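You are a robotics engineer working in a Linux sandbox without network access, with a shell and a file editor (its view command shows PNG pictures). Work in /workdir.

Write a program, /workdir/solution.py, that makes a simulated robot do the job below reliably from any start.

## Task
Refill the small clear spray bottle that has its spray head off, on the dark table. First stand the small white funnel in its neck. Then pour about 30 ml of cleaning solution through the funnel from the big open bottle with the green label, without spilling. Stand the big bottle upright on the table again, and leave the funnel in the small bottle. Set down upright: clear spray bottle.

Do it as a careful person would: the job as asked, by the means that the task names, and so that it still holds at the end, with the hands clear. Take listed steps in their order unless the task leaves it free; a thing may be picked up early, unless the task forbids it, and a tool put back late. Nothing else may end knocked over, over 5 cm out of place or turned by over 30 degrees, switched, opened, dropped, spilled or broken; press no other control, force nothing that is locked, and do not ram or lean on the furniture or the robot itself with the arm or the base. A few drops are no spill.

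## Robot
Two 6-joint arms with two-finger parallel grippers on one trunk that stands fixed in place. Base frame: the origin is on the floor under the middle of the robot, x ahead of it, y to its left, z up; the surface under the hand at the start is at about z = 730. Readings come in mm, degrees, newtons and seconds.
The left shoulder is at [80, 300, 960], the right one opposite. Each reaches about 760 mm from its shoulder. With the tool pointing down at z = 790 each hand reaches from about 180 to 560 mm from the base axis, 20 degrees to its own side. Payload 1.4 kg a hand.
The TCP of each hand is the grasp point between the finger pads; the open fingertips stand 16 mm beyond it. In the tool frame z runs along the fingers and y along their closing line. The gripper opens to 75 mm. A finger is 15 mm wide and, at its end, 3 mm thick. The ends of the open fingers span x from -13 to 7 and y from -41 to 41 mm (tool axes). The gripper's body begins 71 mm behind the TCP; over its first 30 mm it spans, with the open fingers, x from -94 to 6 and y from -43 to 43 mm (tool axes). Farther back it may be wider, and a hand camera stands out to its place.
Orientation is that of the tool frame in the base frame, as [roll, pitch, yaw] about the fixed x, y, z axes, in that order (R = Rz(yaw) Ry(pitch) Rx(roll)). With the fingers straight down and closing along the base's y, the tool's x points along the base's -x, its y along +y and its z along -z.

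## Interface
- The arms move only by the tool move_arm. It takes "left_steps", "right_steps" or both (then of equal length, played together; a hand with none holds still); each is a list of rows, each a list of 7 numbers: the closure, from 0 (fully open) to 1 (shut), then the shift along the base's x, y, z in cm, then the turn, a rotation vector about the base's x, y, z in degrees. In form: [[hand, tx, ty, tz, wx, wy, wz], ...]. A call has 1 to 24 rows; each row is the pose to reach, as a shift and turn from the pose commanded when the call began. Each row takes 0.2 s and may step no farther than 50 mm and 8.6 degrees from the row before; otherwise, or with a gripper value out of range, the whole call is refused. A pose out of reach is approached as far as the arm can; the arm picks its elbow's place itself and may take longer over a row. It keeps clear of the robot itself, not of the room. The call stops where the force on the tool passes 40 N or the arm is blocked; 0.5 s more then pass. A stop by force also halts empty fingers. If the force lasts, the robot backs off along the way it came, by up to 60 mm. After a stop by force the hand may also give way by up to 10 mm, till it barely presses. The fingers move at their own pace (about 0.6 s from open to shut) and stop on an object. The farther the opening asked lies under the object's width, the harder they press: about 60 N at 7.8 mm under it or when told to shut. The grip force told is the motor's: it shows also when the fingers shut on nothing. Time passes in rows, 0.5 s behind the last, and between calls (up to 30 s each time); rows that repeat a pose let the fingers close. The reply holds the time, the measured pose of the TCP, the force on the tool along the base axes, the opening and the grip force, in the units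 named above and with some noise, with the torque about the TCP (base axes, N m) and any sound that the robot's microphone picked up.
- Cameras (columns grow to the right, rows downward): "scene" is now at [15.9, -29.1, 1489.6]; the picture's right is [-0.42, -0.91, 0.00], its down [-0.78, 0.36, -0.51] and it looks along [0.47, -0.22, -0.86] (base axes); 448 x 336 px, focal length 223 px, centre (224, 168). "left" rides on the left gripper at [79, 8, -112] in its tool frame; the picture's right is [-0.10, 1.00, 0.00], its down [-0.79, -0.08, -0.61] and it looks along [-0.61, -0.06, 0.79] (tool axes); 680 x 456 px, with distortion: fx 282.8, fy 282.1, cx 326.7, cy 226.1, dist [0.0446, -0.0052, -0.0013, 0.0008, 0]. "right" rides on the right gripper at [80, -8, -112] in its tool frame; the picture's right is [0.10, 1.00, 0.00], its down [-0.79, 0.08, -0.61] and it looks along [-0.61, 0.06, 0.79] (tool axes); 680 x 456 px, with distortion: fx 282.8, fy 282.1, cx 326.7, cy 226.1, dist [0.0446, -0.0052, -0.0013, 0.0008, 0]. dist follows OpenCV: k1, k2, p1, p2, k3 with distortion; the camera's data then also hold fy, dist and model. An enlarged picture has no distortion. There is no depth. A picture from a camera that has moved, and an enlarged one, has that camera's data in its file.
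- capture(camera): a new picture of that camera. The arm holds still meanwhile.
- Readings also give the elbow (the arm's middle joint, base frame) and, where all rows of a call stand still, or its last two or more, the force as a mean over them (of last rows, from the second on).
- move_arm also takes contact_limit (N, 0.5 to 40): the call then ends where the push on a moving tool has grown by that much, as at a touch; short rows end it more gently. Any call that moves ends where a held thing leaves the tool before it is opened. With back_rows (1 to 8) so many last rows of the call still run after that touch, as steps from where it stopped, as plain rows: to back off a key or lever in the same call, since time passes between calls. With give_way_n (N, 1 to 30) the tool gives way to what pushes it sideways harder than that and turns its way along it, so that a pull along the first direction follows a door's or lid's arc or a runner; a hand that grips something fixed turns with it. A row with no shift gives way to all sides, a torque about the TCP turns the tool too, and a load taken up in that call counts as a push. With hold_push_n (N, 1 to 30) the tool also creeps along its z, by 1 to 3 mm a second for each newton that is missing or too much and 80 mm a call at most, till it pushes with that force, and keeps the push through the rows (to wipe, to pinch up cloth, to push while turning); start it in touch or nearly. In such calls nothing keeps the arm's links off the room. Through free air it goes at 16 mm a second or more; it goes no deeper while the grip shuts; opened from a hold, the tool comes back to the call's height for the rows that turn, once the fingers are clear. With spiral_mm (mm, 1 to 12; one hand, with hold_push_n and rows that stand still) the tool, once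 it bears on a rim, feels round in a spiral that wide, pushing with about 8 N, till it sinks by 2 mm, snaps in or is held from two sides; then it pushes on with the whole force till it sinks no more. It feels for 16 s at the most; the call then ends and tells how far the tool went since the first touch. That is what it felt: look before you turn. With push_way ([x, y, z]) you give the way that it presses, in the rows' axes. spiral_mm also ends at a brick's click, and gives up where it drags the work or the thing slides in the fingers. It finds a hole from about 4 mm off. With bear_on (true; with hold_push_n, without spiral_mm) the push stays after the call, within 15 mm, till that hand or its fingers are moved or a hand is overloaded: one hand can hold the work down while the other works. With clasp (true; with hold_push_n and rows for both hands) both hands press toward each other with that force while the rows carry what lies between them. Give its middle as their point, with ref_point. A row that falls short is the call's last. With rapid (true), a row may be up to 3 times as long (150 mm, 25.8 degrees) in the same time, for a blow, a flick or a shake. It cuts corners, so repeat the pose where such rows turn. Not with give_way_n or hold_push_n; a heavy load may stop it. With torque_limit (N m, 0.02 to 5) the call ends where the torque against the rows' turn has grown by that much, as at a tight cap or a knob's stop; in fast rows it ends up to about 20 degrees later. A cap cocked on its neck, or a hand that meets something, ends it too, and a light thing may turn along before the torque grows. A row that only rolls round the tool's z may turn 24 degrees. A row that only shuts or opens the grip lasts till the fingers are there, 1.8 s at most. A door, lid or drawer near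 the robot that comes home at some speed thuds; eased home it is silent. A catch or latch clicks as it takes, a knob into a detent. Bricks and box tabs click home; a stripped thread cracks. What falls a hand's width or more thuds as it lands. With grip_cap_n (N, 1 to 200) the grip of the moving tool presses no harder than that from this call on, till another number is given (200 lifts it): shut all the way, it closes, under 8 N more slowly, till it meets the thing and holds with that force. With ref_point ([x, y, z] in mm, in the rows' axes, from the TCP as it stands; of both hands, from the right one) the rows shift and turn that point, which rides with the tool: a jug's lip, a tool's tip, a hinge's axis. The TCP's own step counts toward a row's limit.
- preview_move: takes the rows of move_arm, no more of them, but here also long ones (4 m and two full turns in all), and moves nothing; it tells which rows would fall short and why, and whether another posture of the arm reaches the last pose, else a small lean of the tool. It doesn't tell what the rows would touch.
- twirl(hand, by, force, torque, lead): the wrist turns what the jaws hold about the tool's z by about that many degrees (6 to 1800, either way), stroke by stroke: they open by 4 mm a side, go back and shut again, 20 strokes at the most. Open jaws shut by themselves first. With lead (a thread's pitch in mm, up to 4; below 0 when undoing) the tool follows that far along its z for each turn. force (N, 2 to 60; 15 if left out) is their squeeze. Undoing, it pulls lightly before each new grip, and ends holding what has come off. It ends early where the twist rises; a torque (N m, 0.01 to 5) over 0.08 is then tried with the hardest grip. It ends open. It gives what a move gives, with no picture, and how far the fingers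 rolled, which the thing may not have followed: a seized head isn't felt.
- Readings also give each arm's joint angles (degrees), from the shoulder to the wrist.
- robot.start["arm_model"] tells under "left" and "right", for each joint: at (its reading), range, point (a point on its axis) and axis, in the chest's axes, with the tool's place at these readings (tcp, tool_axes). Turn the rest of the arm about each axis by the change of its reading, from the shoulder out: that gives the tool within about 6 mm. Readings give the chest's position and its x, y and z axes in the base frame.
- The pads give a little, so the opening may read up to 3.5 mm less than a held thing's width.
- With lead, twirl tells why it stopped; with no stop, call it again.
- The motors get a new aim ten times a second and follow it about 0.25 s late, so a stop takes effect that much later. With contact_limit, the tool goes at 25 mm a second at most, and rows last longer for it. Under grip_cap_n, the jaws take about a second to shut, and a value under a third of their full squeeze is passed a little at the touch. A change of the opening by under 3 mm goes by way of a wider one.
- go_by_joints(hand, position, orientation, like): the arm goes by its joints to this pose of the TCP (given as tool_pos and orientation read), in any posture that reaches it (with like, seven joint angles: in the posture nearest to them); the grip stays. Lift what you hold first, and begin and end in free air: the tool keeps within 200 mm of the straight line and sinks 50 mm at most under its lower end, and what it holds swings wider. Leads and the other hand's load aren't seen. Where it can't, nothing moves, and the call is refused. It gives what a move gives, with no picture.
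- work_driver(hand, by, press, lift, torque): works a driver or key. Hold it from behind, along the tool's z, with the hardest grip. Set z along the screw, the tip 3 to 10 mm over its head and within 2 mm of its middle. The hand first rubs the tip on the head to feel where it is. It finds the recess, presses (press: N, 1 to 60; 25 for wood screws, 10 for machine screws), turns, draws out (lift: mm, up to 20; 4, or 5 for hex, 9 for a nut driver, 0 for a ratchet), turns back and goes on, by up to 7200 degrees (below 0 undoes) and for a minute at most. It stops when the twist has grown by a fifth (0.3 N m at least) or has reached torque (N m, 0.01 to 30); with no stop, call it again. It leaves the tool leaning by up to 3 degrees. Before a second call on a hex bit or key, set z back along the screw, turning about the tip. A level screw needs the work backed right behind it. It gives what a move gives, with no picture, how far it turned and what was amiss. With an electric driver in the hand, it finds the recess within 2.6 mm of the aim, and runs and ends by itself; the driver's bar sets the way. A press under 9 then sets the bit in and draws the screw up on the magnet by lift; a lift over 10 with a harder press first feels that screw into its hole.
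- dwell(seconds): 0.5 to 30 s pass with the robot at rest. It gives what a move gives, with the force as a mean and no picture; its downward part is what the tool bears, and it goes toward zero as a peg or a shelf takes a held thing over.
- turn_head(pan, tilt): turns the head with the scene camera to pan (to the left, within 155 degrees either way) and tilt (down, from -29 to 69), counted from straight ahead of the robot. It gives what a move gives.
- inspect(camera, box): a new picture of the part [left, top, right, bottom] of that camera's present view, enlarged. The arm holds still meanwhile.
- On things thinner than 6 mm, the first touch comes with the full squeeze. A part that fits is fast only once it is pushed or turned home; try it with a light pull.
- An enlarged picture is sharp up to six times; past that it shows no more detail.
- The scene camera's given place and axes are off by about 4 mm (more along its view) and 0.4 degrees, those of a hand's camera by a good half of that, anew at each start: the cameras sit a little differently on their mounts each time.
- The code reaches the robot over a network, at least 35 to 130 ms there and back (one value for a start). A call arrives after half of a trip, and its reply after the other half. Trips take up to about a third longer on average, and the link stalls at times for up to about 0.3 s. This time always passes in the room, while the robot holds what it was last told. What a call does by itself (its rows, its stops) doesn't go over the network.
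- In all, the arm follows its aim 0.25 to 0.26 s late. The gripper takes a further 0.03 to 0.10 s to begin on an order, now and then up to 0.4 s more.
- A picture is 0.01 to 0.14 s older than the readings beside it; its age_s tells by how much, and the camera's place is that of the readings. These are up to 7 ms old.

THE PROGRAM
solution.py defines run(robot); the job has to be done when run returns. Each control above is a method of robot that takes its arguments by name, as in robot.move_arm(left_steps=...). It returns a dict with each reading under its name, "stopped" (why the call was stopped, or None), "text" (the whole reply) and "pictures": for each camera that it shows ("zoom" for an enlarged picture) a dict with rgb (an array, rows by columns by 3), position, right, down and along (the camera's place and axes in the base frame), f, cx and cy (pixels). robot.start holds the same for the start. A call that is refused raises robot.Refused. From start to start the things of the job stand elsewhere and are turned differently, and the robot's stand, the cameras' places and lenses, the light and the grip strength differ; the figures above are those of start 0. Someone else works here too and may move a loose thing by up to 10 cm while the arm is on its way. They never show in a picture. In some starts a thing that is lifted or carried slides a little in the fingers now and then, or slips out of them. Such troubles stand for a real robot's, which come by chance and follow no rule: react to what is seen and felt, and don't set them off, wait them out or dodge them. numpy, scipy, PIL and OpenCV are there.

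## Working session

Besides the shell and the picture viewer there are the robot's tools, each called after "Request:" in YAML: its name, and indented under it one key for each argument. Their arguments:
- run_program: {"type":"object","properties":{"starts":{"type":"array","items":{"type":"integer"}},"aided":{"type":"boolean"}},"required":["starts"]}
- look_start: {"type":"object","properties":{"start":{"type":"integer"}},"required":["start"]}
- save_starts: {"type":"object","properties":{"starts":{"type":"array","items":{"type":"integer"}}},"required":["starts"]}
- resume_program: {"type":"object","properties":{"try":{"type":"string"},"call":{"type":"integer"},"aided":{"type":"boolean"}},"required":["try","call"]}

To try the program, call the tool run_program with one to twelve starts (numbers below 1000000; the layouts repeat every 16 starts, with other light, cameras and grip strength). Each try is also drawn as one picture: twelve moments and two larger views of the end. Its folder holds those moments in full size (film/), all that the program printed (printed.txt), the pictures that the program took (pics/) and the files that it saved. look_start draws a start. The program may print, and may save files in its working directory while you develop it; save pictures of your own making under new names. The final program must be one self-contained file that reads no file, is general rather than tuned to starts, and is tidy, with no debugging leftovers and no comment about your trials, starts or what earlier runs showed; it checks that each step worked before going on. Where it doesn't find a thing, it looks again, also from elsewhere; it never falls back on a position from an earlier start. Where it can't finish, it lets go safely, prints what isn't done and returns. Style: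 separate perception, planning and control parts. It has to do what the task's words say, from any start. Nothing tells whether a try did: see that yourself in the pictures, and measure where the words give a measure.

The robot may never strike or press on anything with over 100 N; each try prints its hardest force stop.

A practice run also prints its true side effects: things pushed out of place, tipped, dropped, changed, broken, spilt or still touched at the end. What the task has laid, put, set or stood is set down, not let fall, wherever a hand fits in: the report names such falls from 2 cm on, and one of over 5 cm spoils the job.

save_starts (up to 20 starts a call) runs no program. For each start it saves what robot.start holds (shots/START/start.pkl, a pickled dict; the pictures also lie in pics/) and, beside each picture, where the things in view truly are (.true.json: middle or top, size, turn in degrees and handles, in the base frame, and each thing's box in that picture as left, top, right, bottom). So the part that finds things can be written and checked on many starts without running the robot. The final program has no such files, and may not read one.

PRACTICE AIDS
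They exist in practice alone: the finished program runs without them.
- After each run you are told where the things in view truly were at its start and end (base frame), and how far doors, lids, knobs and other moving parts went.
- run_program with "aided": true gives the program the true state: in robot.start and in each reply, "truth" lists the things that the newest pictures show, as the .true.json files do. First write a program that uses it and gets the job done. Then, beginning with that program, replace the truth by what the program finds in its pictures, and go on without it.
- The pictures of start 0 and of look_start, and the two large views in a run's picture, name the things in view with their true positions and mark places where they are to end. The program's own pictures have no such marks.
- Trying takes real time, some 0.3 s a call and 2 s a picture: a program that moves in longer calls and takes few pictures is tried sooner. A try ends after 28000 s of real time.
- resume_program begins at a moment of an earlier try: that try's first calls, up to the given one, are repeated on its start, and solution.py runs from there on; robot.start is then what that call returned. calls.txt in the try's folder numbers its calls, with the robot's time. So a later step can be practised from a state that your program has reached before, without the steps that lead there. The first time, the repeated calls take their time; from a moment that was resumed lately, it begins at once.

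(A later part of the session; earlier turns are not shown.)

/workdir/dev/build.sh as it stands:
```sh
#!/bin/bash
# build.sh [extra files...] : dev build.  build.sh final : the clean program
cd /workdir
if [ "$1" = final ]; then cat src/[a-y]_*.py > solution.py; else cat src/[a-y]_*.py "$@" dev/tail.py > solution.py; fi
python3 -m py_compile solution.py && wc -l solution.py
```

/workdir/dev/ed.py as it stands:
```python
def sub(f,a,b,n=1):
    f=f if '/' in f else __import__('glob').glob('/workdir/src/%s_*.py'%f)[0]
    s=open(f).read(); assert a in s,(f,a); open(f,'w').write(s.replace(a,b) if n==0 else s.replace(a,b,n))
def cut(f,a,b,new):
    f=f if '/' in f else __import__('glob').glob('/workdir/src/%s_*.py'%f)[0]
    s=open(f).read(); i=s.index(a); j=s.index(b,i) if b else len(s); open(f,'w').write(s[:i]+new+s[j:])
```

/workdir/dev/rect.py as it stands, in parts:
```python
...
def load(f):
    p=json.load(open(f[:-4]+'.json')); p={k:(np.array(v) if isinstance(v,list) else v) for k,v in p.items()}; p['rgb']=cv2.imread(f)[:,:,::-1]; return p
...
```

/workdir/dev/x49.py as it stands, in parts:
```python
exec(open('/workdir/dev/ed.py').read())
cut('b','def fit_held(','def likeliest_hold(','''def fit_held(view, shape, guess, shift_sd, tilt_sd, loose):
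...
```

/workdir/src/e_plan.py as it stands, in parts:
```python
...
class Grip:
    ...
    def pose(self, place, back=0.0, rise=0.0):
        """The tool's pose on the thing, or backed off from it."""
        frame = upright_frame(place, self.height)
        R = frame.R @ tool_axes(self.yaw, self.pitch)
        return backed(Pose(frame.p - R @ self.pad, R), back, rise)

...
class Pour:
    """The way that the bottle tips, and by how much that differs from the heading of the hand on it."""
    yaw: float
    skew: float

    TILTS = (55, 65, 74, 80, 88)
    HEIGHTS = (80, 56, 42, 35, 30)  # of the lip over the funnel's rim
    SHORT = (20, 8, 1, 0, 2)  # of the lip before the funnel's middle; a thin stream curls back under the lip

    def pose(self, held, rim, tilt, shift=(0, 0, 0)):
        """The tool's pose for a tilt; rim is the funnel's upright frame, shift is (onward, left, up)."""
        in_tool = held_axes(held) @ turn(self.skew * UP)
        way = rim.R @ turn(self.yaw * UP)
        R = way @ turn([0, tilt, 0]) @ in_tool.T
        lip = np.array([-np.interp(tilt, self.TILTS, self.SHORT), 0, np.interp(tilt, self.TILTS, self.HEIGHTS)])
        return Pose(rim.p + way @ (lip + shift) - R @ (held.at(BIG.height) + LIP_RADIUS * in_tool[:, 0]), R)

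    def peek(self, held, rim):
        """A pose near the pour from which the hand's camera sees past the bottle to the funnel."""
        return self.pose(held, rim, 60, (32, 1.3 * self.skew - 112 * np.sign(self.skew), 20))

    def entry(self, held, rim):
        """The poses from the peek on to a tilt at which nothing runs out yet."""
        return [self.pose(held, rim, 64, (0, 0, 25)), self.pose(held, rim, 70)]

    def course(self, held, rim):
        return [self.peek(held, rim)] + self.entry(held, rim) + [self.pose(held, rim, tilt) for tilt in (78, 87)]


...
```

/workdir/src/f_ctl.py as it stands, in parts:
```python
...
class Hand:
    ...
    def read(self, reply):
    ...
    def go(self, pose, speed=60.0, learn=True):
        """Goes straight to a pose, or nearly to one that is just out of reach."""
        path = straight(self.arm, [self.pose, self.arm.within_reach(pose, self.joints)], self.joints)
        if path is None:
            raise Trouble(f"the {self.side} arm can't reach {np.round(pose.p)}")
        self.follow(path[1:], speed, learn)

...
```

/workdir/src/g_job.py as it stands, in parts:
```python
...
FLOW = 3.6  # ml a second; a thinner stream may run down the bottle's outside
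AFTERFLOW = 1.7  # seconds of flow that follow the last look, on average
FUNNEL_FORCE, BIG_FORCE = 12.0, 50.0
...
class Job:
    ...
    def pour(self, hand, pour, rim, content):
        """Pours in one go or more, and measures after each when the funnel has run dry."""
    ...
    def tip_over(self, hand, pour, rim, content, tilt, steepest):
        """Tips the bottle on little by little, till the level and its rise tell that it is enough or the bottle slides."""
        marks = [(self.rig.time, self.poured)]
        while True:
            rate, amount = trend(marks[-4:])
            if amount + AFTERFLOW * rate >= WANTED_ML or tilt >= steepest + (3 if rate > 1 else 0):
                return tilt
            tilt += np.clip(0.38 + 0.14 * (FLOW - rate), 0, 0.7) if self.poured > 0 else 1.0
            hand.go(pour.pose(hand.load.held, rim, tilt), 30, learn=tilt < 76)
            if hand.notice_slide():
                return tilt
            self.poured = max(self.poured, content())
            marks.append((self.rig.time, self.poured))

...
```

View /workdir/dev/m.png

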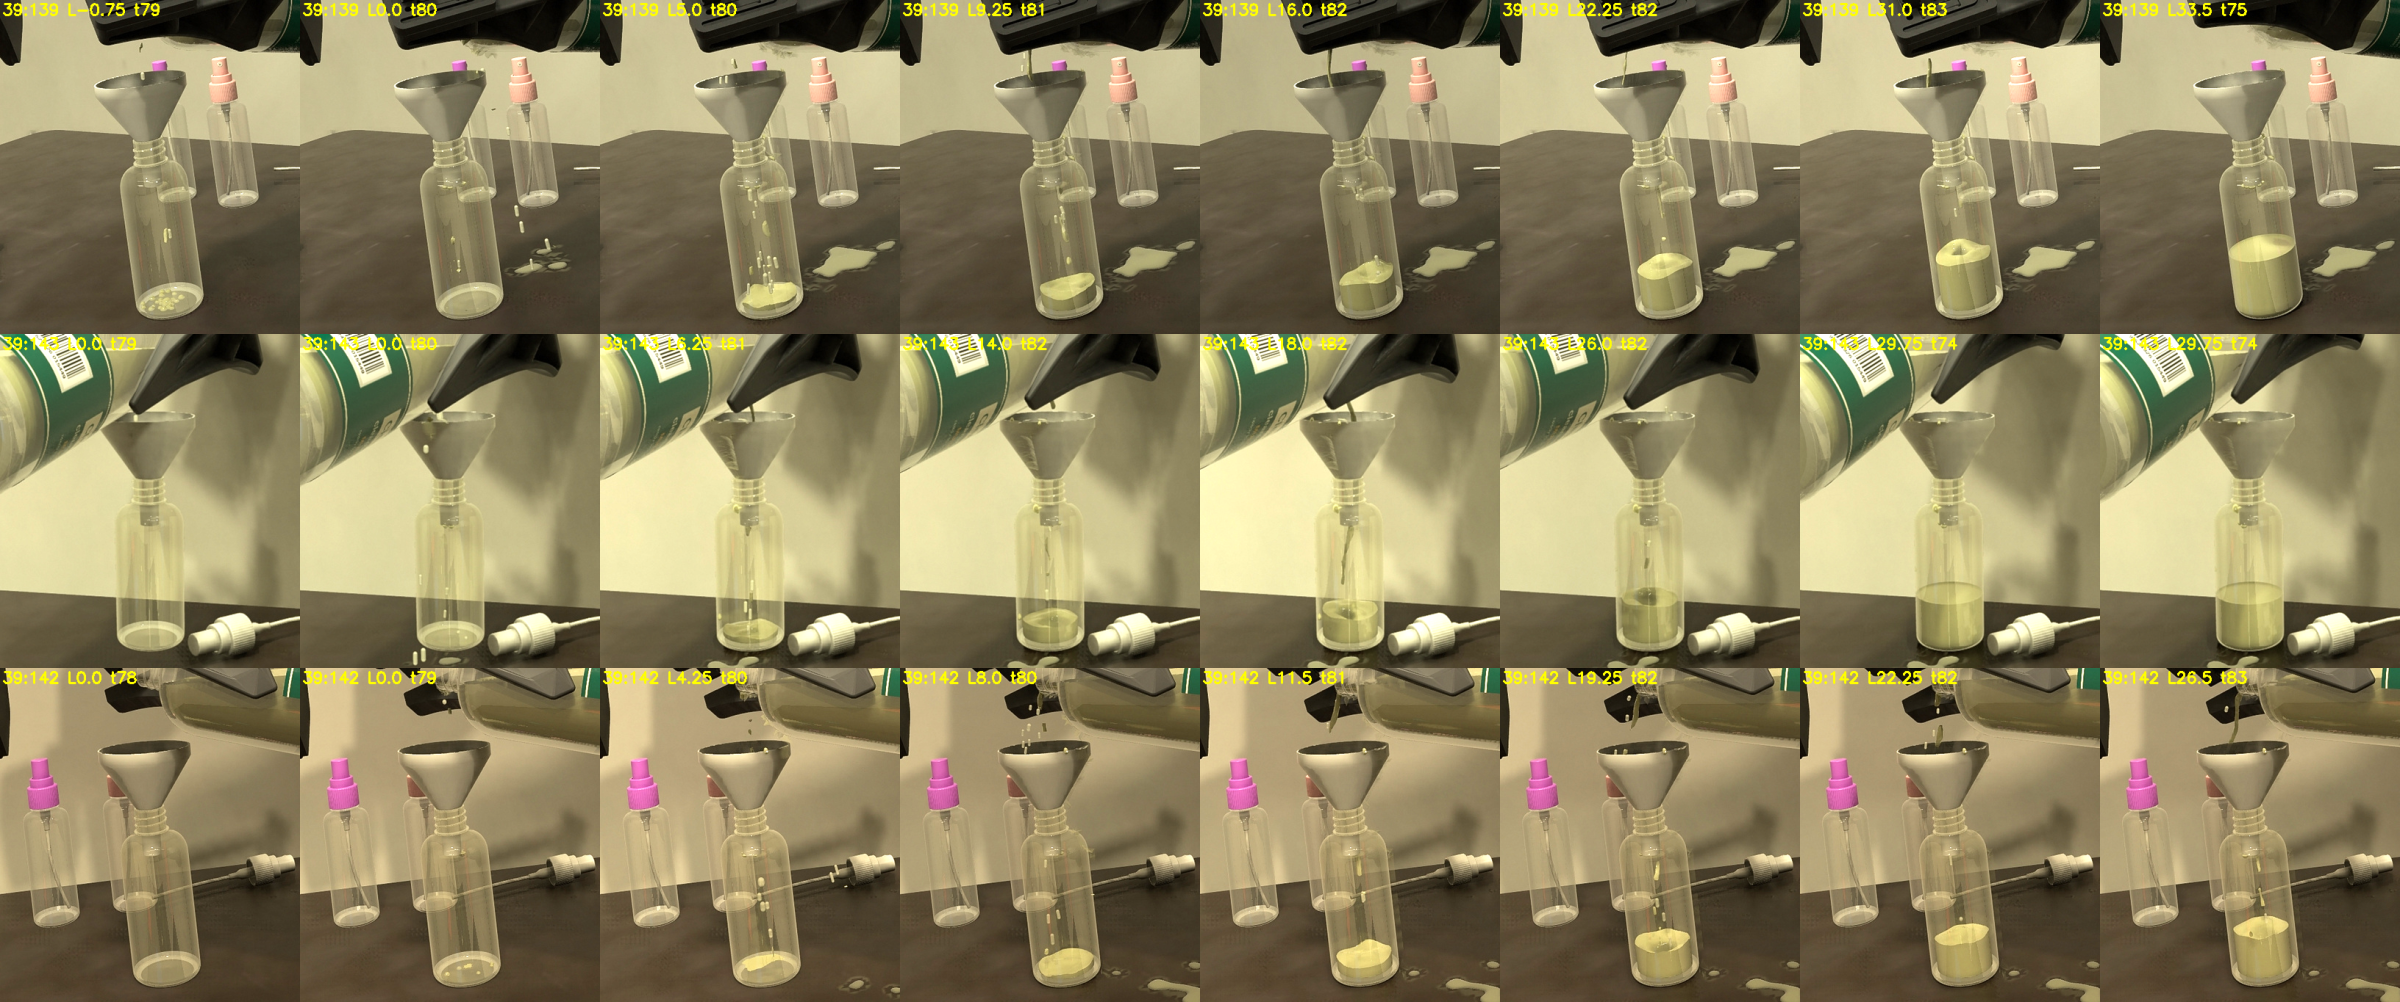

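```bash
cd /workdir && cat > /tmp/e5.py <<'EOF'
exec(open('/workdir/dev/ed.py').read())
sub('e','''    HEIGHTS = (80, 56, 42, 35, 30)  # of the lip over the funnel's rim
    SHORT = (20, 8, 1, 0, 2)  # of the lip before the funnel's middle; a thin stream curls back under the lip
''','''    HEIGHTS = (80, 57, 44, 37, 31)  # of the lip over the funnel's rim
    BEYOND = (-20, -5, 6, 8, 7)  # of the lip past the funnel's middle, as the first thin stream curls back under the lip
''')
sub('e','''np.array([-np.interp(tilt, self.TILTS, self.SHORT), 0,''','''np.array([np.interp(tilt, self.TILTS, self.BEYOND), 0,''')
sub('g','''AFTERFLOW = 1.7''','''THROW = 8.0  # by so much the lip is drawn back for a full stream
AFTERFLOW = 1.7''')
sub('g','''        marks = [(self.rig.time, self.poured)]
''','''        before, marks = self.poured, [(self.rig.time, self.poured)]
''')
sub('g','''            hand.go(pour.pose(hand.load.held, rim, tilt), 30, learn=tilt < 76)
''','''            back = min(2 * (self.poured - before), THROW)
            hand.go(pour.pose(hand.load.held, rim, tilt, (-back, 0, 0)), 30, learn=tilt < 76)
''')
EOF
python3 /tmp/e5.py; dev/build.sh; python3 dev/t12.py 2>&1 | cut -c1-170
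```

```text
2105 solution.py
0 right 27(y30 p70 h57) 28(y45) | right 24(y-15 p33 h74) 24(y-60 k-15) L28 az75 el20 d420 2s 15s
1 right 27(y45 p70 h57) 28(y15) | right 20(y25 p25 h100) 26(y-90 k-15) L23 az135 el28 d420 2s 12s
2 right 27(y60 p70 h57) 28(y30) | right 12(y0 p17 h108) 24(y0 k-15) L29 az75 el20 d420 2s 7s
3 right 25(y60 p55 h57) 28(y45) | left 21(y5 p25 h78) 27(y15 k28) L22 az-120 el36 d420 2s 10s
4 right 27(y45 p70 h57) 28(y0) | right 11(y5 p17 h108) 24(y-45 k-15) L23 az90 el20 d420 2s 7s
5 right 25(y15 p80 h57) 21(y75) | right 19(y-45 p25 h78) 23(y-30 k-28) L2 az120 el20 d420 2s 11s
6 right 24(y60 p80 h57) 27(y0) | right 20(y10 p33 h100) 18(y90 k15) L27 az90 el28 d420 3s 11s
7 right 27(y75 p70 h57) 28(y30) | right 25(y25 p33 h74) 24(y-15 k-15) L31 az90 el20 d420 3s 11s
8 right 27(y75 p70 h57) 28(y30) | right 26(y10 p33 h74) 24(y-30 k-15) L29 az75 el20 d420 3s 13s
9 SHIFT right 12(y-15 p120 h61) 25 (array([67.26, 58.15,  0.  ]), 0) | right 21(y5 p25 h78) 27(y-30 k-28) L28 az90 el20 d420 17s 13s
10 right 26(y30 p62 h57) 28(y0) | right 18(y20 p25 h78) 27(y-45 k-28) L23 az90 el20 d420 2s 11s
11 right 23(y30 p48 h57) 28(y30) | right 2(y-20 p25 h100) 11(y90 k45) L31 az135 el20 d420 2s 8s
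12 left 27(y-15 p70 h57) 27(y-15) | left 21(y0 p25 h78) 27(y30 k28) L31 az-120 el20 d420 2s 11s
14 right 27(y15 p70 h57) 28(y15) | right 20(y-20 p25 h78) 27(y-45 k-28) L26 az90 el20 d420 3s 10s
15 right 27(y15 p70 h57) 28(y-15) | right 20(y-20 p25 h78) 27(y-90 k-28) L11 az120 el20 d520 3s 12s
```

```bash
cd /workdir && grep -n "BEYOND\|THROW\|funnel.match + 0.2\|least_gap - 4\|known_ml" solution.py | cut -c1-160 && ls runs | tail -3
```

```text
445:    return replace(sighting, match=min(match, funnel.match + 0.2) if funnel.seen > 0.25 else match)
651:    def __init__(self, view, place, known_ml):
652:        known = self.FLOOR + known_ml / self.ML_PER_MM if known_ml else 0.0
1189:    return ranked(replace(space, hand=hand_balls(FULL_OPENING), least_gap=space.least_gap - 4), moves, courses,
1201:    BEYOND = (-20, -5, 6, 8, 7)  # of the lip past the funnel's middle, as the first thin stream curls back under the lip
1208:        lip = np.array([np.interp(tilt, self.TILTS, self.BEYOND), 0, np.interp(tilt, self.TILTS, self.HEIGHTS)])
1580:THROW = 8.0  # by so much the lip is drawn back for a full stream
1947:            back = min(2 * (self.poured - before), THROW)
039_start141
039_start142
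039_start143
```

Request:
run_program:
  starts: [144,145,146,147,148,149,150,151,155,159]
  aided: true

```text
start 144: the program ran to its end; ended at 437 s after 236 calls; force stops 0; side effects: none; picture: runs/040_start144/film.png
truly, at the start (base frame, mm): small white funnel middle [412.0, -72.0, 760.0], turned 173.0 degrees; white-topped spray bottle middle [318.0, -72.0, 777.0], turned -176.0 degrees; solution bottle middle [583.0, -88.0, 808.0], turned 130.0 degrees; dark table top [600.0, 292.0, 730.0], turned 180.0 degrees; pink spray button middle [419.0, -181.0, 837.0], slid to -0.0 (shut 0.0, open 5.0); pink spray head middle [419.0, -181.0, 805.0], turned -140.0 degrees; purple spray button middle [476.0, -173.0, 837.0], slid to -0.0 (shut 0.0, open 5.0); white spray button middle [280.0, -197.0, 740.0], slid to -0.0 (shut 0.0, open 5.0); white spray head middle [309.0, -184.0, 740.0], turned 115.0 degrees; purple spray head middle [476.0, -173.0, 805.0], turned -30.0 degrees; pink-topped spray bottle middle [419.0, -181.0, 776.0], turned -140.0 degrees; dip tube of the white head middle [356.0, -164.0, 736.0], turned to 0.1 degrees (shut -32.0, open 32.0); dip tube of the pink head middle [422.0, -179.0, 756.0], turned to -0.1 degrees (shut -32.0, open 32.0); purple-topped spray bottle middle [476.0, -173.0, 776.0], turned -30.0 degrees; dip tube of the purple head middle [472.0, -175.0, 756.0], turned to -0.1 degrees (shut -32.0, open 32.0); blue spray button middle [470.0, 650.0, 837.0], slid to -0.0 (shut 0.0, open 5.0)
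truly, at the end (base frame, mm): small white funnel middle [318.0, -72.0, 828.0], turned 45.0 degrees; white-topped spray bottle middle [318.0, -72.0, 777.0], turned -176.0 degrees; solution bottle middle [585.0, -87.0, 808.0], turned 130.0 degrees; dark table top [600.0, 292.0, 730.0], turned 180.0 degrees; pink spray button middle [419.0, -181.0, 837.0], slid to -0.0 (shut 0.0, open 5.0); pink spray head middle [419.0, -181.0, 805.0], turned -140.0 degrees; white spray head middle [309.0, -184.0, 740.0], turned 115.0 degrees; purple spray button middle [476.0, -173.0, 837.0], slid to -0.0 (shut 0.0, open 5.0); purple spray head middle [476.0, -173.0, 805.0], turned -30.0 degrees; pink-topped spray bottle middle [419.0, -181.0, 776.0], turned -140.0 degrees; dip tube of the white head middle [356.0, -164.0, 736.0], turned to 0.1 degrees (shut -32.0, open 32.0); dip tube of the pink head middle [422.0, -179.0, 756.0], turned to -0.1 degrees (shut -32.0, open 32.0); purple-topped spray bottle middle [476.0, -173.0, 776.0], turned -30.0 degrees; dip tube of the purple head middle [472.0, -175.0, 756.0], turned to -0.1 degrees (shut -32.0, open 32.0)
truly, parts that move: pink spray button slides from 0 (shut) to 5 (open) mm: -0 at the start, -0 to -0 on the way, -0 at the end; purple spray button slides from 0 (shut) to 5 (open) mm: -0 at the start, -0 to -0 on the way, -0 at the end; white spray button slides from 0 (shut) to 5 (open) mm: -0 at the start, -0 to -0 on the way, -0 at the end; dip tube of the white head turns from -32 (shut) to 32 (open) degrees: 0.1 at the start, 0.1 to 0.1 on the way, 0.1 at the end; dip tube of the pink head turns from -32 (shut) to 32 (open) degrees: -0.1 at the start, -0.1 to -0.1 on the way, -0.1 at the end; dip tube of the purple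 head turns from -32 (shut) to 32 (open) degrees: -0.1 at the start, -0.1 to -0.1 on the way, -0.1 at the end; blue spray button slides from 0 (shut) to 5 (open) mm: -0 at the start, -0 to -0 on the way, -0 at the end; flip lid of the solution bottle turns from 0 (shut) to 150 (open) degrees: -0 at the start, -0 to -0 on the way, -0 at the end
Trouble: the funnel isn't where it was.
Trouble: no hand can bring the funnel to the spray bottle.
Trouble: no hand can bring the funnel to the spray bottle.
Done: the funnel stands in the spray bottle, which holds about 32 ml.
real 1293 cpu 264

start 145: the program ran to its end; ended at 229 s after 173 calls; force stops 0; side effects: none; picture: runs/040_start145/film.png
truly, at the start (base frame, mm): small white funnel middle [311.0, -199.0, 760.0], turned 94.0 degrees; white-topped spray bottle middle [403.0, -244.0, 777.0], turned -152.0 degrees; solution bottle middle [678.0, -285.0, 808.0], turned -49.0 degrees; dark table top [600.0, 192.0, 730.0], turned -180.0 degrees; white spray button middle [385.0, -331.0, 741.0], slid to -0.0 (shut 0.0, open 5.0); pink spray button middle [497.0, -281.0, 837.0], slid to -0.0 (shut 0.0, open 5.0); white spray head middle [415.0, -320.0, 740.0], turned -71.0 degrees; pink spray head middle [497.0, -281.0, 805.0], turned -140.0 degrees; blue spray button middle [470.0, 550.0, 837.0], slid to -0.0 (shut 0.0, open 5.0); blue spray head middle [470.0, 550.0, 805.0], turned 0.0 degrees; dip tube of the white head middle [464.0, -306.0, 737.0], turned to 0.0 degrees (shut -32.0, open 32.0); pink-topped spray bottle middle [497.0, -281.0, 776.0], turned -140.0 degrees; purple spray button middle [554.0, -273.0, 837.0], slid to -0.0 (shut 0.0, open 5.0); purple spray head middle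 [554.0, -273.0, 805.0], turned -30.0 degrees; dip tube of the pink head middle [500.0, -279.0, 756.0], turned to -0.1 degrees (shut -32.0, open 32.0); blue-topped spray bottle middle [470.0, 550.0, 776.0], turned 0.0 degrees
truly, at the end (base frame, mm): small white funnel middle [403.0, -244.0, 828.0], turned 62.0 degrees; white-topped spray bottle middle [403.0, -244.0, 777.0], turned -152.0 degrees; solution bottle middle [681.0, -285.0, 808.0], turned -49.0 degrees; dark table top [600.0, 192.0, 730.0], turned -180.0 degrees; pink spray button middle [497.0, -281.0, 837.0], slid to -0.0 (shut 0.0, open 5.0); pink spray head middle [497.0, -281.0, 805.0], turned -140.0 degrees; white spray button middle [385.0, -331.0, 741.0], slid to -0.0 (shut 0.0, open 5.0); white spray head middle [415.0, -320.0, 740.0], turned -71.0 degrees; purple spray button middle [554.0, -273.0, 837.0], slid to -0.0 (shut 0.0, open 5.0); pink-topped spray bottle middle [497.0, -281.0, 776.0], turned -140.0 degrees; purple spray head middle [554.0, -273.0, 805.0], turned -30.0 degrees; dip tube of the white head middle [464.0, -306.0, 737.0], turned to 0.0 degrees (shut -32.0, open 32.0); dip tube of the pink head middle [500.0, -279.0, 756.0], turned to -0.1 degrees (shut -32.0, open 32.0); blue spray button middle [470.0, 550.0, 837.0], slid to -0.0 (shut 0.0, open 5.0); blue spray head middle [470.0, 550.0, 805.0], turned 0.0 degrees
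truly, parts that move: white spray button slides from 0 (shut) to 5 (open) mm: -0 at the start, -0 to -0 on the way, -0 at the end; pink spray button slides from 0 (shut) to 5 (open) mm: -0 at the start, -0 to -0 on the way, -0 at the end; blue spray button slides from 0 (shut) to 5 (open) mm: -0 at the start, -0 to -0 on the way, -0 at the end; dip tube of the white head turns from -32 (shut) to 32 (open) degrees: 0 at the start, 0 to 0 on the way, 0 at the end; purple spray button slides from 0 (shut) to 5 (open) mm: -0 at the start, -0 to -0 on the way, -0 at the end; dip tube of the pink head turns from -32 (shut) to 32 (open) degrees: -0.1 at the start, -0.1 to -0.1 on the way, -0.1 at the end; dip tube of the purple head turns from -32 (shut) to 32 (open) degrees: -0.1 at the start, -0.1 to -0.1 on the way, -0.1 at the end; flip lid of the solution bottle turns from 0 (shut) to 150 (open) degrees: -0 at the start, -0 to -0 on the way, -0 at the end
Done: the funnel stands in the spray bottle, which holds about 31 ml.
real 948 cpu 100

start 146: the program ran to its end; ended at 316 s after 204 calls; force stops 0; side effects: none; picture: runs/040_start146/film.png
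truly, at the start (base frame, mm): small white funnel middle [274.0, 26.0, 760.0], turned -159.0 degrees; white-topped spray bottle middle [422.0, -76.0, 777.0], turned -60.0 degrees; solution bottle middle [780.0, -278.0, 808.0], turned -113.0 degrees; dark table top [600.0, 242.0, 730.0], turned 180.0 degrees; white spray button middle [427.0, -219.0, 740.0], slid to -0.0 (shut 0.0, open 5.0); pink spray button middle [533.0, -151.0, 837.0], slid to -0.0 (shut 0.0, open 5.0); white spray head middle [457.0, -208.0, 740.0], turned 111.0 degrees; pink spray head middle [533.0, -151.0, 805.0], turned -140.0 degrees; pink-topped spray bottle middle [533.0, -151.0, 776.0], turned -140.0 degrees; dip tube of the white head middle [504.0, -188.0, 736.0], turned to 0.4 degrees (shut -32.0, open 32.0); purple spray button middle [589.0, -142.0, 837.0], slid to -0.0 (shut 0.0, open 5.0); dip tube of the pink head middle [536.0, -149.0, 756.0], turned to -0.1 degrees (shut -32.0, open 32.0); blue spray button middle [470.0, 600.0, 837.0], slid to -0.0 (shut 0.0, open 5.0); purple spray head middle [589.0, -142.0, 805.0], turned -30.0 degrees; blue spray head middle [470.0, 600.0, 805.0], turned 0.0 degrees; purple-topped spray bottle middle [589.0, -142.0, 776.0], turned -30.0 degrees
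truly, at the end (base frame, mm): small white funnel middle [422.0, -76.0, 828.0], turned -128.0 degrees; white-topped spray bottle middle [422.0, -76.0, 777.0], turned -60.0 degrees; solution bottle middle [730.0, -279.0, 808.0], turned -107.0 degrees; dark table top [600.0, 242.0, 730.0], turned 180.0 degrees; white spray button middle [427.0, -219.0, 740.0], slid to -0.0 (shut 0.0, open 5.0); white spray head middle [457.0, -208.0, 740.0], turned 111.0 degrees; pink spray button middle [533.0, -151.0, 837.0], slid to -0.0 (shut 0.0, open 5.0); pink spray head middle [533.0, -151.0, 805.0], turned -140.0 degrees
truly, parts that move: white spray button slides from 0 (shut) to 5 (open) mm: -0 at the start, -0 to -0 on the way, -0 at the end; pink spray button slides from 0 (shut) to 5 (open) mm: -0 at the start, -0 to -0 on the way, -0 at the end; dip tube of the white head turns from -32 (shut) to 32 (open) degrees: 0.4 at the start, 0.4 to 0.4 on the way, 0.4 at the end; purple spray button slides from 0 (shut) to 5 (open) mm: -0 at the start, -0 to -0 on the way, -0 at the end; dip tube of the pink head turns from -32 (shut) to 32 (open) degrees: -0.1 at the start, -0.1 to -0.1 on the way, -0.1 at the end; blue spray button slides from 0 (shut) to 5 (open) mm: -0 at the start, -0 to -0 on the way, -0 at the end; dip tube of the purple head turns from -32 (shut) to 32 (open) degrees: -0.1 at the start, -0.1 to -0.1 on the way, -0.1 at the end; flip lid of the solution bottle turns from 0 (shut) to 150 (open) degrees: -0 at the start, -0 to -0 on the way, -0 at the end
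Trouble: the funnel isn't where it was.
Trouble: the right arm can't reach [ 783. -278.  833.].
Done: the funnel stands in the spray bottle, which holds about 34 ml.
real 1142 cpu 144

start 147: the program ran to its end; ended at 236 s after 157 calls; force stops 0; side effects: none; picture: runs/040_start147/film.png
truly, at the start (base frame, mm): small white funnel middle [362.0, 208.0, 760.0], turned 26.0 degrees; white-topped spray bottle middle [451.0, 3.0, 777.0], turned 51.0 degrees; solution bottle middle [476.0, 317.0, 808.0], turned 151.0 degrees; dark table top [253.0, 595.0, 730.0], turned -135.0 degrees; pink spray button middle [450.0, 124.0, 837.0], slid to -0.0 (shut 0.0, open 5.0); pink spray head middle [450.0, 124.0, 805.0], turned -95.0 degrees; purple spray button middle [485.0, 170.0, 837.0], slid to -0.0 (shut 0.0, open 5.0); purple spray head middle [485.0, 170.0, 805.0], turned 15.0 degrees; pink-topped spray bottle middle [450.0, 124.0, 776.0], turned -95.0 degrees; white spray button middle [366.0, 41.0, 740.0], slid to -0.0 (shut 0.0, open 5.0); dip tube of the white head middle [399.0, 117.0, 737.0], turned to 0.3 degrees (shut -32.0, open 32.0); dip tube of the pink head middle [451.0, 127.0, 756.0], turned to -0.1 degrees (shut -32.0, open 32.0); white spray head middle [378.0, 70.0, 740.0], turned -22.0 degrees; purple-topped spray bottle middle [485.0, 170.0, 776.0], turned 15.0 degrees; dip tube of the purple head middle [483.0, 166.0, 756.0], turned to -0.1 degrees (shut -32.0, open 32.0)
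truly, at the end (base frame, mm): small white funnel middle [451.0, 3.0, 828.0], turned -7.0 degrees; white-topped spray bottle middle [451.0, 3.0, 777.0], turned 51.0 degrees; solution bottle middle [479.0, 318.0, 808.0], turned 150.0 degrees; dark table top [253.0, 595.0, 730.0], turned -135.0 degrees; pink spray button middle [450.0, 124.0, 837.0], slid to -0.0 (shut 0.0, open 5.0); purple spray button middle [485.0, 170.0, 837.0], slid to -0.0 (shut 0.0, open 5.0); pink spray head middle [450.0, 124.0, 805.0], turned -95.0 degrees; purple spray head middle [485.0, 170.0, 805.0], turned 15.0 degrees; pink-topped spray bottle middle [450.0, 124.0, 776.0], turned -95.0 degrees; dip tube of the white head middle [399.0, 117.0, 737.0], turned to 0.3 degrees (shut -32.0, open 32.0); purple-topped spray bottle middle [485.0, 170.0, 776.0], turned 15.0 degrees; dip tube of the pink head middle [451.0, 127.0, 756.0], turned to -0.1 degrees (shut -32.0, open 32.0); dip tube of the purple head middle [483.0, 166.0, 756.0], turned to -0.1 degrees (shut -32.0, open 32.0); white spray head middle [378.0, 70.0, 740.0], turned -22.0 degrees
truly, parts that move: pink spray button slides from 0 (shut) to 5 (open) mm: -0 at the start, -0 to -0 on the way, -0 at the end; purple spray button slides from 0 (shut) to 5 (open) mm: -0 at the start, -0 to -0 on the way, -0 at the end; white spray button slides from 0 (shut) to 5 (open) mm: -0 at the start, -0 to -0 on the way, -0 at the end; dip tube of the white head turns from -32 (shut) to 32 (open) degrees: 0.3 at the start, 0.3 to 0.3 on the way, 0.3 at the end; dip tube of the pink head turns from -32 (shut) to 32 (open) degrees: -0.1 at the start, -0.1 to -0.1 on the way, -0.1 at the end; dip tube of the purple head turns from -32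 (shut) to 32 (open) degrees: -0.1 at the start, -0.1 to -0.1 on the way, -0.1 at the end; flip lid of the solution bottle turns from 0 (shut) to 150 (open) degrees: -0 at the start, -0 to -0 on the way, -0 at the end
Done: the funnel stands in the spray bottle, which holds about 30 ml.
real 811 cpu 77

start 148: the program ran to its end; ended at 260 s after 174 calls; force stops 0; side effects: none; picture: runs/040_start148/film.png
truly, at the start (base frame, mm): small white funnel middle [348.0, -4.0, 760.0], turned 159.0 degrees; white-topped spray bottle middle [494.0, -319.0, 777.0], turned -149.0 degrees; solution bottle middle [787.0, -275.0, 808.0], turned -52.0 degrees; dark table top [600.0, 192.0, 730.0], turned -180.0 degrees; white spray button middle [420.0, -278.0, 740.0], slid to -0.0 (shut 0.0, open 5.0); white spray head middle [450.0, -268.0, 740.0], turned -70.0 degrees; pink spray button middle [533.0, -227.0, 837.0], slid to -0.0 (shut 0.0, open 5.0); pink spray head middle [533.0, -227.0, 805.0], turned -140.0 degrees; blue spray button middle [470.0, 550.0, 837.0], slid to -0.0 (shut 0.0, open 5.0); blue spray head middle [470.0, 550.0, 805.0], turned 0.0 degrees; dip tube of the white head middle [499.0, -254.0, 739.0], turned to 0.1 degrees (shut -32.0, open 32.0); pink-topped spray bottle middle [533.0, -227.0, 776.0], turned -140.0 degrees; purple spray button middle [589.0, -218.0, 837.0], slid to -0.0 (shut 0.0, open 5.0); purple spray head middle [589.0, -218.0, 805.0], turned -30.0 degrees; dip tube of the pink head middle [536.0, -225.0, 756.0], turned to -0.1 degrees (shut -32.0, open 32.0); blue-topped spray bottle middle [470.0, 550.0, 776.0], turned 0.0 degrees
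truly, at the end (base frame, mm): small white funnel middle [494.0, -319.0, 828.0], turned 115.0 degrees; white-topped spray bottle middle [494.0, -319.0, 777.0], turned -149.0 degrees; solution bottle middle [790.0, -275.0, 808.0], turned -52.0 degrees; dark table top [600.0, 192.0, 730.0], turned -180.0 degrees; white spray button middle [420.0, -278.0, 740.0], slid to -0.0 (shut 0.0, open 5.0); pink spray button middle [533.0, -227.0, 837.0], slid to -0.0 (shut 0.0, open 5.0); white spray head middle [450.0, -268.0, 740.0], turned -70.0 degrees; pink spray head middle [533.0, -227.0, 805.0], turned -140.0 degrees; blue spray button middle [470.0, 550.0, 837.0], slid to -0.0 (shut 0.0, open 5.0); blue spray head middle [470.0, 550.0, 805.0], turned 0.0 degrees
truly, parts that move: white spray button slides from 0 (shut) to 5 (open) mm: -0 at the start, -0 to -0 on the way, -0 at the end; pink spray button slides from 0 (shut) to 5 (open) mm: -0 at the start, -0 to -0 on the way, -0 at the end; blue spray button slides from 0 (shut) to 5 (open) mm: -0 at the start, -0 to -0 on the way, -0 at the end; dip tube of the white head turns from -32 (shut) to 32 (open) degrees: 0.1 at the start, 0.1 to 0.1 on the way, 0.1 at the end; purple spray button slides from 0 (shut) to 5 (open) mm: -0 at the start, -0 to -0 on the way, -0 at the end; dip tube of the pink head turns from -32 (shut) to 32 (open) degrees: -0.1 at the start, -0.1 to -0.1 on the way, -0.1 at the end; dip tube of the purple head turns from -32 (shut) to 32 (open) degrees: -0.1 at the start, -0.1 to -0.1 on the way, -0.1 at the end; flip lid of the solution bottle turns from 0 (shut) to 150 (open) degrees: -0 at the start, -0 to -0 on the way, -0 at the end
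Done: the funnel stands in the spray bottle, which holds about 34 ml.
real 1071 cpu 103

start 149: the program ran to its end; ended at 234 s after 168 calls; force stops 0; side effects: none; picture: runs/040_start149/film.png
truly, at the start (base frame, mm): small white funnel middle [404.0, -175.0, 760.0], turned 34.0 degrees; white-topped spray bottle middle [468.0, -337.0, 777.0], turned -92.0 degrees; solution bottle middle [686.0, -351.0, 808.0], turned 37.0 degrees; dark table top [600.0, 192.0, 730.0], turned -180.0 degrees; pink spray button middle [452.0, -281.0, 837.0], slid to -0.0 (shut 0.0, open 5.0); pink spray head middle [452.0, -281.0, 805.0], turned -140.0 degrees; white spray button middle [319.0, -286.0, 740.0], slid to -0.0 (shut 0.0, open 5.0); white spray head middle [347.0, -272.0, 740.0], turned 116.0 degrees; purple spray button middle [509.0, -273.0, 837.0], slid to -0.0 (shut 0.0, open 5.0); purple spray head middle [509.0, -273.0, 805.0], turned -30.0 degrees; pink-topped spray bottle middle [452.0, -281.0, 776.0], turned -140.0 degrees; dip tube of the white head middle [393.0, -251.0, 736.0], turned to 0.1 degrees (shut -32.0, open 32.0); dip tube of the pink head middle [455.0, -279.0, 756.0], turned to -0.1 degrees (shut -32.0, open 32.0); blue spray button middle [470.0, 550.0, 837.0], slid to -0.0 (shut 0.0, open 5.0); purple-topped spray bottle middle [509.0, -273.0, 776.0], turned -30.0 degrees; blue spray head middle [470.0, 550.0, 805.0], turned 0.0 degrees
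truly, at the end (base frame, mm): small white funnel middle [468.0, -337.0, 828.0], turned -33.0 degrees; white-topped spray bottle middle [468.0, -337.0, 777.0], turned -92.0 degrees; solution bottle middle [684.0, -355.0, 808.0], turned 33.0 degrees; dark table top [600.0, 192.0, 730.0], turned -180.0 degrees; pink spray button middle [452.0, -281.0, 837.0], slid to -0.0 (shut 0.0, open 5.0); pink spray head middle [452.0, -281.0, 805.0], turned -140.0 degrees; white spray button middle [319.0, -286.0, 740.0], slid to -0.0 (shut 0.0, open 5.0); white spray head middle [347.0, -272.0, 740.0], turned 116.0 degrees; purple spray button middle [509.0, -273.0, 837.0], slid to -0.0 (shut 0.0, open 5.0); purple spray head middle [509.0, -273.0, 805.0], turned -30.0 degrees; pink-topped spray bottle middle [452.0, -281.0, 776.0], turned -140.0 degrees; dip tube of the white head middle [393.0, -251.0, 736.0], turned to 0.1 degrees (shut -32.0, open 32.0); dip tube of the pink head middle [455.0, -279.0, 756.0], turned to -0.1 degrees (shut -32.0, open 32.0); purple-topped spray bottle middle [509.0, -273.0, 776.0], turned -30.0 degrees; blue spray button middle [470.0, 550.0, 837.0], slid to -0.0 (shut 0.0, open 5.0); dip tube of the purple head middle [505.0, -274.0, 756.0], turned to -0.1 degrees (shut -32.0, open 32.0)
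truly, parts that move: pink spray button slides from 0 (shut) to 5 (open) mm: -0 at the start, -0 to -0 on the way, -0 at the end; white spray button slides from 0 (shut) to 5 (open) mm: -0 at the start, -0 to -0 on the way, -0 at the end; purple spray button slides from 0 (shut) to 5 (open) mm: -0 at the start, -0 to -0 on the way, -0 at the end; dip tube of the white head turns from -32 (shut) to 32 (open) degrees: 0.1 at the start, 0.1 to 0.1 on the way, 0.1 at the end; dip tube of the pink head turns from -32 (shut) to 32 (open) degrees: -0.1 at the start, -0.1 to -0.1 on the way, -0.1 at the end; blue spray button slides from 0 (shut) to 5 (open) mm: -0 at the start, -0 to -0 on the way, -0 at the end; dip tube of the purple head turns from -32 (shut) to 32 (open) degrees: -0.1 at the start, -0.1 to -0.1 on the way, -0.1 at the end
Done: the funnel stands in the spray bottle, which holds about 30 ml.
real 1009 cpu 99

start 150: the program ran to its end; ended at 249 s after 167 calls; force stops 0; side effects: none; picture: runs/040_start150/film.png
truly, at the start (base frame, mm): small white funnel middle [288.0, -67.0, 760.0], turned -94.0 degrees; white-topped spray bottle middle [242.0, -213.0, 777.0], turned -39.0 degrees; solution bottle middle [680.0, -210.0, 808.0], turned -148.0 degrees; dark table top [600.0, 292.0, 730.0], turned -180.0 degrees; pink spray button middle [423.0, -181.0, 837.0], slid to -0.0 (shut 0.0, open 5.0); pink spray head middle [423.0, -181.0, 805.0], turned -140.0 degrees; purple spray button middle [480.0, -173.0, 837.0], slid to -0.0 (shut 0.0, open 5.0); purple spray head middle [480.0, -173.0, 805.0], turned -30.0 degrees; pink-topped spray bottle middle [423.0, -181.0, 776.0], turned -140.0 degrees; dip tube of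 the pink head middle [426.0, -179.0, 756.0], turned to -0.1 degrees (shut -32.0, open 32.0); purple-topped spray bottle middle [480.0, -173.0, 776.0], turned -30.0 degrees; dip tube of the purple head middle [476.0, -174.0, 756.0], turned to -0.1 degrees (shut -32.0, open 32.0); blue spray button middle [470.0, 650.0, 837.0], slid to -0.0 (shut 0.0, open 5.0); blue spray head middle [470.0, 650.0, 805.0], turned 0.0 degrees
truly, at the end (base frame, mm): small white funnel middle [242.0, -213.0, 828.0], turned -79.0 degrees; white-topped spray bottle middle [242.0, -213.0, 777.0], turned -39.0 degrees; solution bottle middle [683.0, -208.0, 808.0], turned -148.0 degrees; dark table top [600.0, 292.0, 730.0], turned -180.0 degrees; pink spray button middle [423.0, -181.0, 837.0], slid to -0.0 (shut 0.0, open 5.0); pink spray head middle [423.0, -181.0, 805.0], turned -140.0 degrees; purple spray button middle [480.0, -173.0, 837.0], slid to -0.0 (shut 0.0, open 5.0); purple spray head middle [480.0, -173.0, 805.0], turned -30.0 degrees; pink-topped spray bottle middle [423.0, -181.0, 776.0], turned -140.0 degrees; dip tube of the pink head middle [426.0, -179.0, 756.0], turned to -0.1 degrees (shut -32.0, open 32.0); purple-topped spray bottle middle [480.0, -173.0, 776.0], turned -30.0 degrees; dip tube of the purple head middle [476.0, -174.0, 756.0], turned to -0.1 degrees (shut -32.0, open 32.0)
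truly, parts that move: pink spray button slides from 0 (shut) to 5 (open) mm: -0 at the start, -0 to -0 on the way, -0 at the end; purple spray button slides from 0 (shut) to 5 (open) mm: -0 at the start, -0 to -0 on the way, -0 at the end; dip tube of the pink head turns from -32 (shut) to 32 (open) degrees: -0.1 at the start, -0.1 to -0.1 on the way, -0.1 at the end; dip tube of the purple head turns from -32 (shut) to 32 (open) degrees: -0.1 at the start, -0.1 to -0.1 on the way, -0.1 at the end; blue spray button slides from 0 (shut) to 5 (open) mm: -0 at the start, -0 to -0 on the way, -0 at the end; white spray button slides from 0 (shut) to 5 (open) mm: -0 at the start, -0 to -0 on the way, -0 at the end; flip lid of the solution bottle turns from 0 (shut) to 150 (open) degrees: -0 at the start, -0 to -0 on the way, -0 at the end
Done: the funnel stands in the spray bottle, which holds about 33 ml.
real 969 cpu 100

start 151: the program ran to its end; ended at 266 s after 172 calls; force stops 0; side effects: none; picture: runs/040_start151/film.png
truly, at the start (base frame, mm): small white funnel middle [263.0, 68.0, 760.0], turned 57.0 degrees; white-topped spray bottle middle [399.0, -62.0, 777.0], turned 127.0 degrees; solution bottle middle [675.0, -236.0, 808.0], turned -28.0 degrees; dark table top [650.0, 242.0, 730.0], turned 180.0 degrees; pink spray button middle [464.0, -231.0, 837.0], slid to -0.0 (shut 0.0, open 5.0); pink spray head middle [464.0, -231.0, 805.0], turned -140.0 degrees; blue spray button middle [520.0, 600.0, 837.0], slid to -0.0 (shut 0.0, open 5.0); blue spray head middle [520.0, 600.0, 805.0], turned 0.0 degrees; blue-topped spray bottle middle [520.0, 600.0, 776.0], turned 0.0 degrees; purple spray button middle [521.0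, -223.0, 837.0], slid to -0.0 (shut 0.0, open 5.0); pink-topped spray bottle middle [464.0, -231.0, 776.0], turned -140.0 degrees; purple spray head middle [521.0, -223.0, 805.0], turned -30.0 degrees; white spray button middle [365.0, -319.0, 740.0], slid to -0.0 (shut 0.0, open 5.0); dip tube of the pink head middle [467.0, -229.0, 756.0], turned to -0.1 degrees (shut -32.0, open 32.0); white spray head middle [396.0, -312.0, 740.0], turned -77.0 degrees; dip tube of the white head middle [445.0, -300.0, 744.0], turned to -0.3 degrees (shut -32.0, open 32.0)
truly, at the end (base frame, mm): small white funnel middle [399.0, -62.0, 828.0], turned 11.0 degrees; white-topped spray bottle middle [399.0, -62.0, 777.0], turned 127.0 degrees; solution bottle middle [676.0, -236.0, 808.0], turned -20.0 degrees; dark table top [650.0, 242.0, 730.0], turned 180.0 degrees; pink spray button middle [464.0, -231.0, 837.0], slid to -0.0 (shut 0.0, open 5.0); pink spray head middle [464.0, -231.0, 805.0], turned -140.0 degrees; white spray button middle [365.0, -319.0, 740.0], slid to -0.0 (shut 0.0, open 5.0); white spray head middle [396.0, -312.0, 740.0], turned -77.0 degrees; purple spray button middle [521.0, -223.0, 837.0], slid to -0.0 (shut 0.0, open 5.0); pink-topped spray bottle middle [464.0, -231.0, 776.0], turned -140.0 degrees; purple spray head middle [521.0, -223.0, 805.0], turned -30.0 degrees; dip tube of the white head middle [445.0, -300.0, 744.0], turned to -0.3 degrees (shut -32.0, open 32.0); dip tube of the pink head middle [467.0, -229.0, 756.0], turned to -0.1 degrees (shut -32.0, open 32.0); purple-topped spray bottle middle [521.0, -223.0, 776.0], turned -30.0 degrees
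truly, parts that move: pink spray button slides from 0 (shut) to 5 (open) mm: -0 at the start, -0 to -0 on the way, -0 at the end; blue spray button slides from 0 (shut) to 5 (open) mm: -0 at the start, -0 to -0 on the way, -0 at the end; purple spray button slides from 0 (shut) to 5 (open) mm: -0 at the start, -0 to -0 on the way, -0 at the end; white spray button slides from 0 (shut) to 5 (open) mm: -0 at the start, -0 to -0 on the way, -0 at the end; dip tube of the pink head turns from -32 (shut) to 32 (open) degrees: -0.1 at the start, -0.1 to -0.1 on the way, -0.1 at the end; dip tube of the white head turns from -32 (shut) to 32 (open) degrees: -0.3 at the start, -0.3 to -0.3 on the way, -0.3 at the end; dip tube of the purple head turns from -32 (shut) to 32 (open) degrees: -0.1 at the start, -0.1 to -0.1 on the way, -0.1 at the end; flip lid of the solution bottle turns from 0 (shut) to 150 (open) degrees: -0 at the start, -0 to -0 on the way, -0 at the end
Done: the funnel stands in the spray bottle, which holds about 30 ml.
real 996 cpu 101

start 155: the program ran to its end; ended at 262 s after 182 calls; force stops 0; side effects: none; picture: runs/040_start155/film.png
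truly, at the start (base frame, mm): small white funnel middle [588.0, 36.0, 760.0], turned -113.0 degrees; white-topped spray bottle middle [564.0, -82.0, 777.0], turned -1.0 degrees; solution bottle middle [753.0, -231.0, 808.0], turned 94.0 degrees; dark table top [600.0, 242.0, 730.0], turned 180.0 degrees; blue spray head middle [470.0, 600.0, 805.0], turned 0.0 degrees; blue-topped spray bottle middle [470.0, 600.0, 776.0], turned 0.0 degrees; folded duster middle [699.0, 435.0, 741.0]; green spray head middle [580.0, 620.0, 807.0], turned -120.0 degrees; green-topped spray bottle middle [580.0, 620.0, 777.0], turned -120.0 degrees; dip tube of the green head middle [580.0, 616.0, 756.0], turned to -0.1 degrees (shut -32.0, open 32.0); pink spray button middle [625.0, -231.0, 837.0], slid to -0.0 (shut 0.0, open 5.0)
truly, at the end (base frame, mm): small white funnel middle [564.0, -82.0, 828.0], turned -118.0 degrees; white-topped spray bottle middle [564.0, -82.0, 777.0], turned -1.0 degrees; solution bottle middle [753.0, -230.0, 808.0], turned 96.0 degrees; dark table top [600.0, 242.0, 730.0], turned 180.0 degrees
truly, parts that move: dip tube of the green head turns from -32 (shut) to 32 (open) degrees: -0.1 at the start, -0.1 to -0.1 on the way, -0.1 at the end; pink spray button slides from 0 (shut) to 5 (open) mm: -0 at the start, -0 to -0 on the way, -0 at the end; flip lid of the solution bottle turns from 0 (shut) to 150 (open) degrees: -0 at the start, -0 to -0 on the way, -0 at the end; purple spray button slides from 0 (shut) to 5 (open) mm: -0 at the start, -0 to -0 on the way, -0 at the end; dip tube of the pink head turns from -32 (shut) to 32 (open) degrees: -0.1 at the start, -0.1 to -0.1 on the way, -0.1 at the end; dip tube of the purple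 head turns from -32 (shut) to 32 (open) degrees: -0.1 at the start, -0.1 to -0.1 on the way, -0.1 at the end; dip tube of the white head turns from -32 (shut) to 32 (open) degrees: -0.1 at the start, -0.1 to -0.1 on the way, -0.1 at the end; white spray button slides from 0 (shut) to 5 (open) mm: -0 at the start, -0 to -0 on the way, -0 at the end
Done: the funnel stands in the spray bottle, which holds about 28 ml.
real 964 cpu 90

start 159: the program ran to its end; ended at 244 s after 171 calls; force stops 0; side effects: none; picture: runs/040_start159/film.png
truly, at the start (base frame, mm): small white funnel middle [373.0, -209.0, 760.0], turned 146.0 degrees; white-topped spray bottle middle [409.0, -364.0, 777.0], turned 30.0 degrees; solution bottle middle [740.0, -258.0, 808.0], turned 37.0 degrees; dark table top [650.0, 192.0, 730.0], turned -180.0 degrees; white spray head middle [352.0, -362.0, 740.0], turned 132.0 degrees; dip tube of the white head middle [313.0, -395.0, 737.0], turned to 0.3 degrees (shut -32.0, open 32.0); white spray button middle [375.0, -341.0, 740.0], slid to -0.0 (shut 0.0, open 5.0); pink spray button middle [583.0, -333.0, 837.0], slid to -0.0 (shut 0.0, open 5.0); pink spray head middle [583.0, -333.0, 805.0], turned -140.0 degrees; blue spray button middle [520.0, 550.0, 837.0], slid to -0.0 (shut 0.0, open 5.0); blue spray head middle [520.0, 550.0, 805.0], turned 0.0 degrees; pink-topped spray bottle middle [583.0, -333.0, 776.0], turned -140.0 degrees; purple spray button middle [639.0, -324.0, 837.0], slid to -0.0 (shut 0.0, open 5.0); dip tube of the pink head middle [586.0, -331.0, 756.0], turned to -0.1 degrees (shut -32.0, open 32.0); purple spray head middle [639.0, -324.0, 805.0], turned -30.0 degrees;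 blue-topped spray bottle middle [520.0, 550.0, 776.0], turned 0.0 degrees
truly, at the end (base frame, mm): small white funnel middle [409.0, -364.0, 828.0], turned 121.0 degrees; white-topped spray bottle middle [409.0, -364.0, 777.0], turned 30.0 degrees; solution bottle middle [742.0, -255.0, 808.0], turned 48.0 degrees; dark table top [650.0, 192.0, 730.0], turned -180.0 degrees; dip tube of the white head middle [313.0, -395.0, 737.0], turned to 0.3 degrees (shut -32.0, open 32.0); white spray head middle [352.0, -362.0, 740.0], turned 132.0 degrees; white spray button middle [375.0, -341.0, 740.0], slid to -0.0 (shut 0.0, open 5.0); pink spray button middle [583.0, -333.0, 837.0], slid to -0.0 (shut 0.0, open 5.0); pink spray head middle [583.0, -333.0, 805.0], turned -140.0 degrees
truly, parts that move: dip tube of the white head turns from -32 (shut) to 32 (open) degrees: 0.3 at the start, 0.3 to 0.3 on the way, 0.3 at the end; white spray button slides from 0 (shut) to 5 (open) mm: -0 at the start, -0 to -0 on the way, -0 at the end; pink spray button slides from 0 (shut) to 5 (open) mm: -0 at the start, -0 to -0 on the way, -0 at the end; blue spray button slides from 0 (shut) to 5 (open) mm: -0 at the start, -0 to -0 on the way, -0 at the end; purple spray button slides from 0 (shut) to 5 (open) mm: -0 at the start, -0 to -0 on the way, -0 at the end; dip tube of the pink head turns from -32 (shut) to 32 (open) degrees: -0.1 at the start, -0.1 to -0.1 on the way, -0.1 at the end; dip tube of the purple head turns from -32 (shut) to 32 (open) degrees: -0.1 at the start, -0.1 to -0.1 on the way, -0.1 at the end; flip lid of the solution bottle turns from 0 (shut) to 150 (open) degrees: -0 at the start, -0 to -0 on the way, -0 at the end
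Done: the funnel stands in the spray bottle, which holds about 30 ml.
real 1014 cpu 107
```

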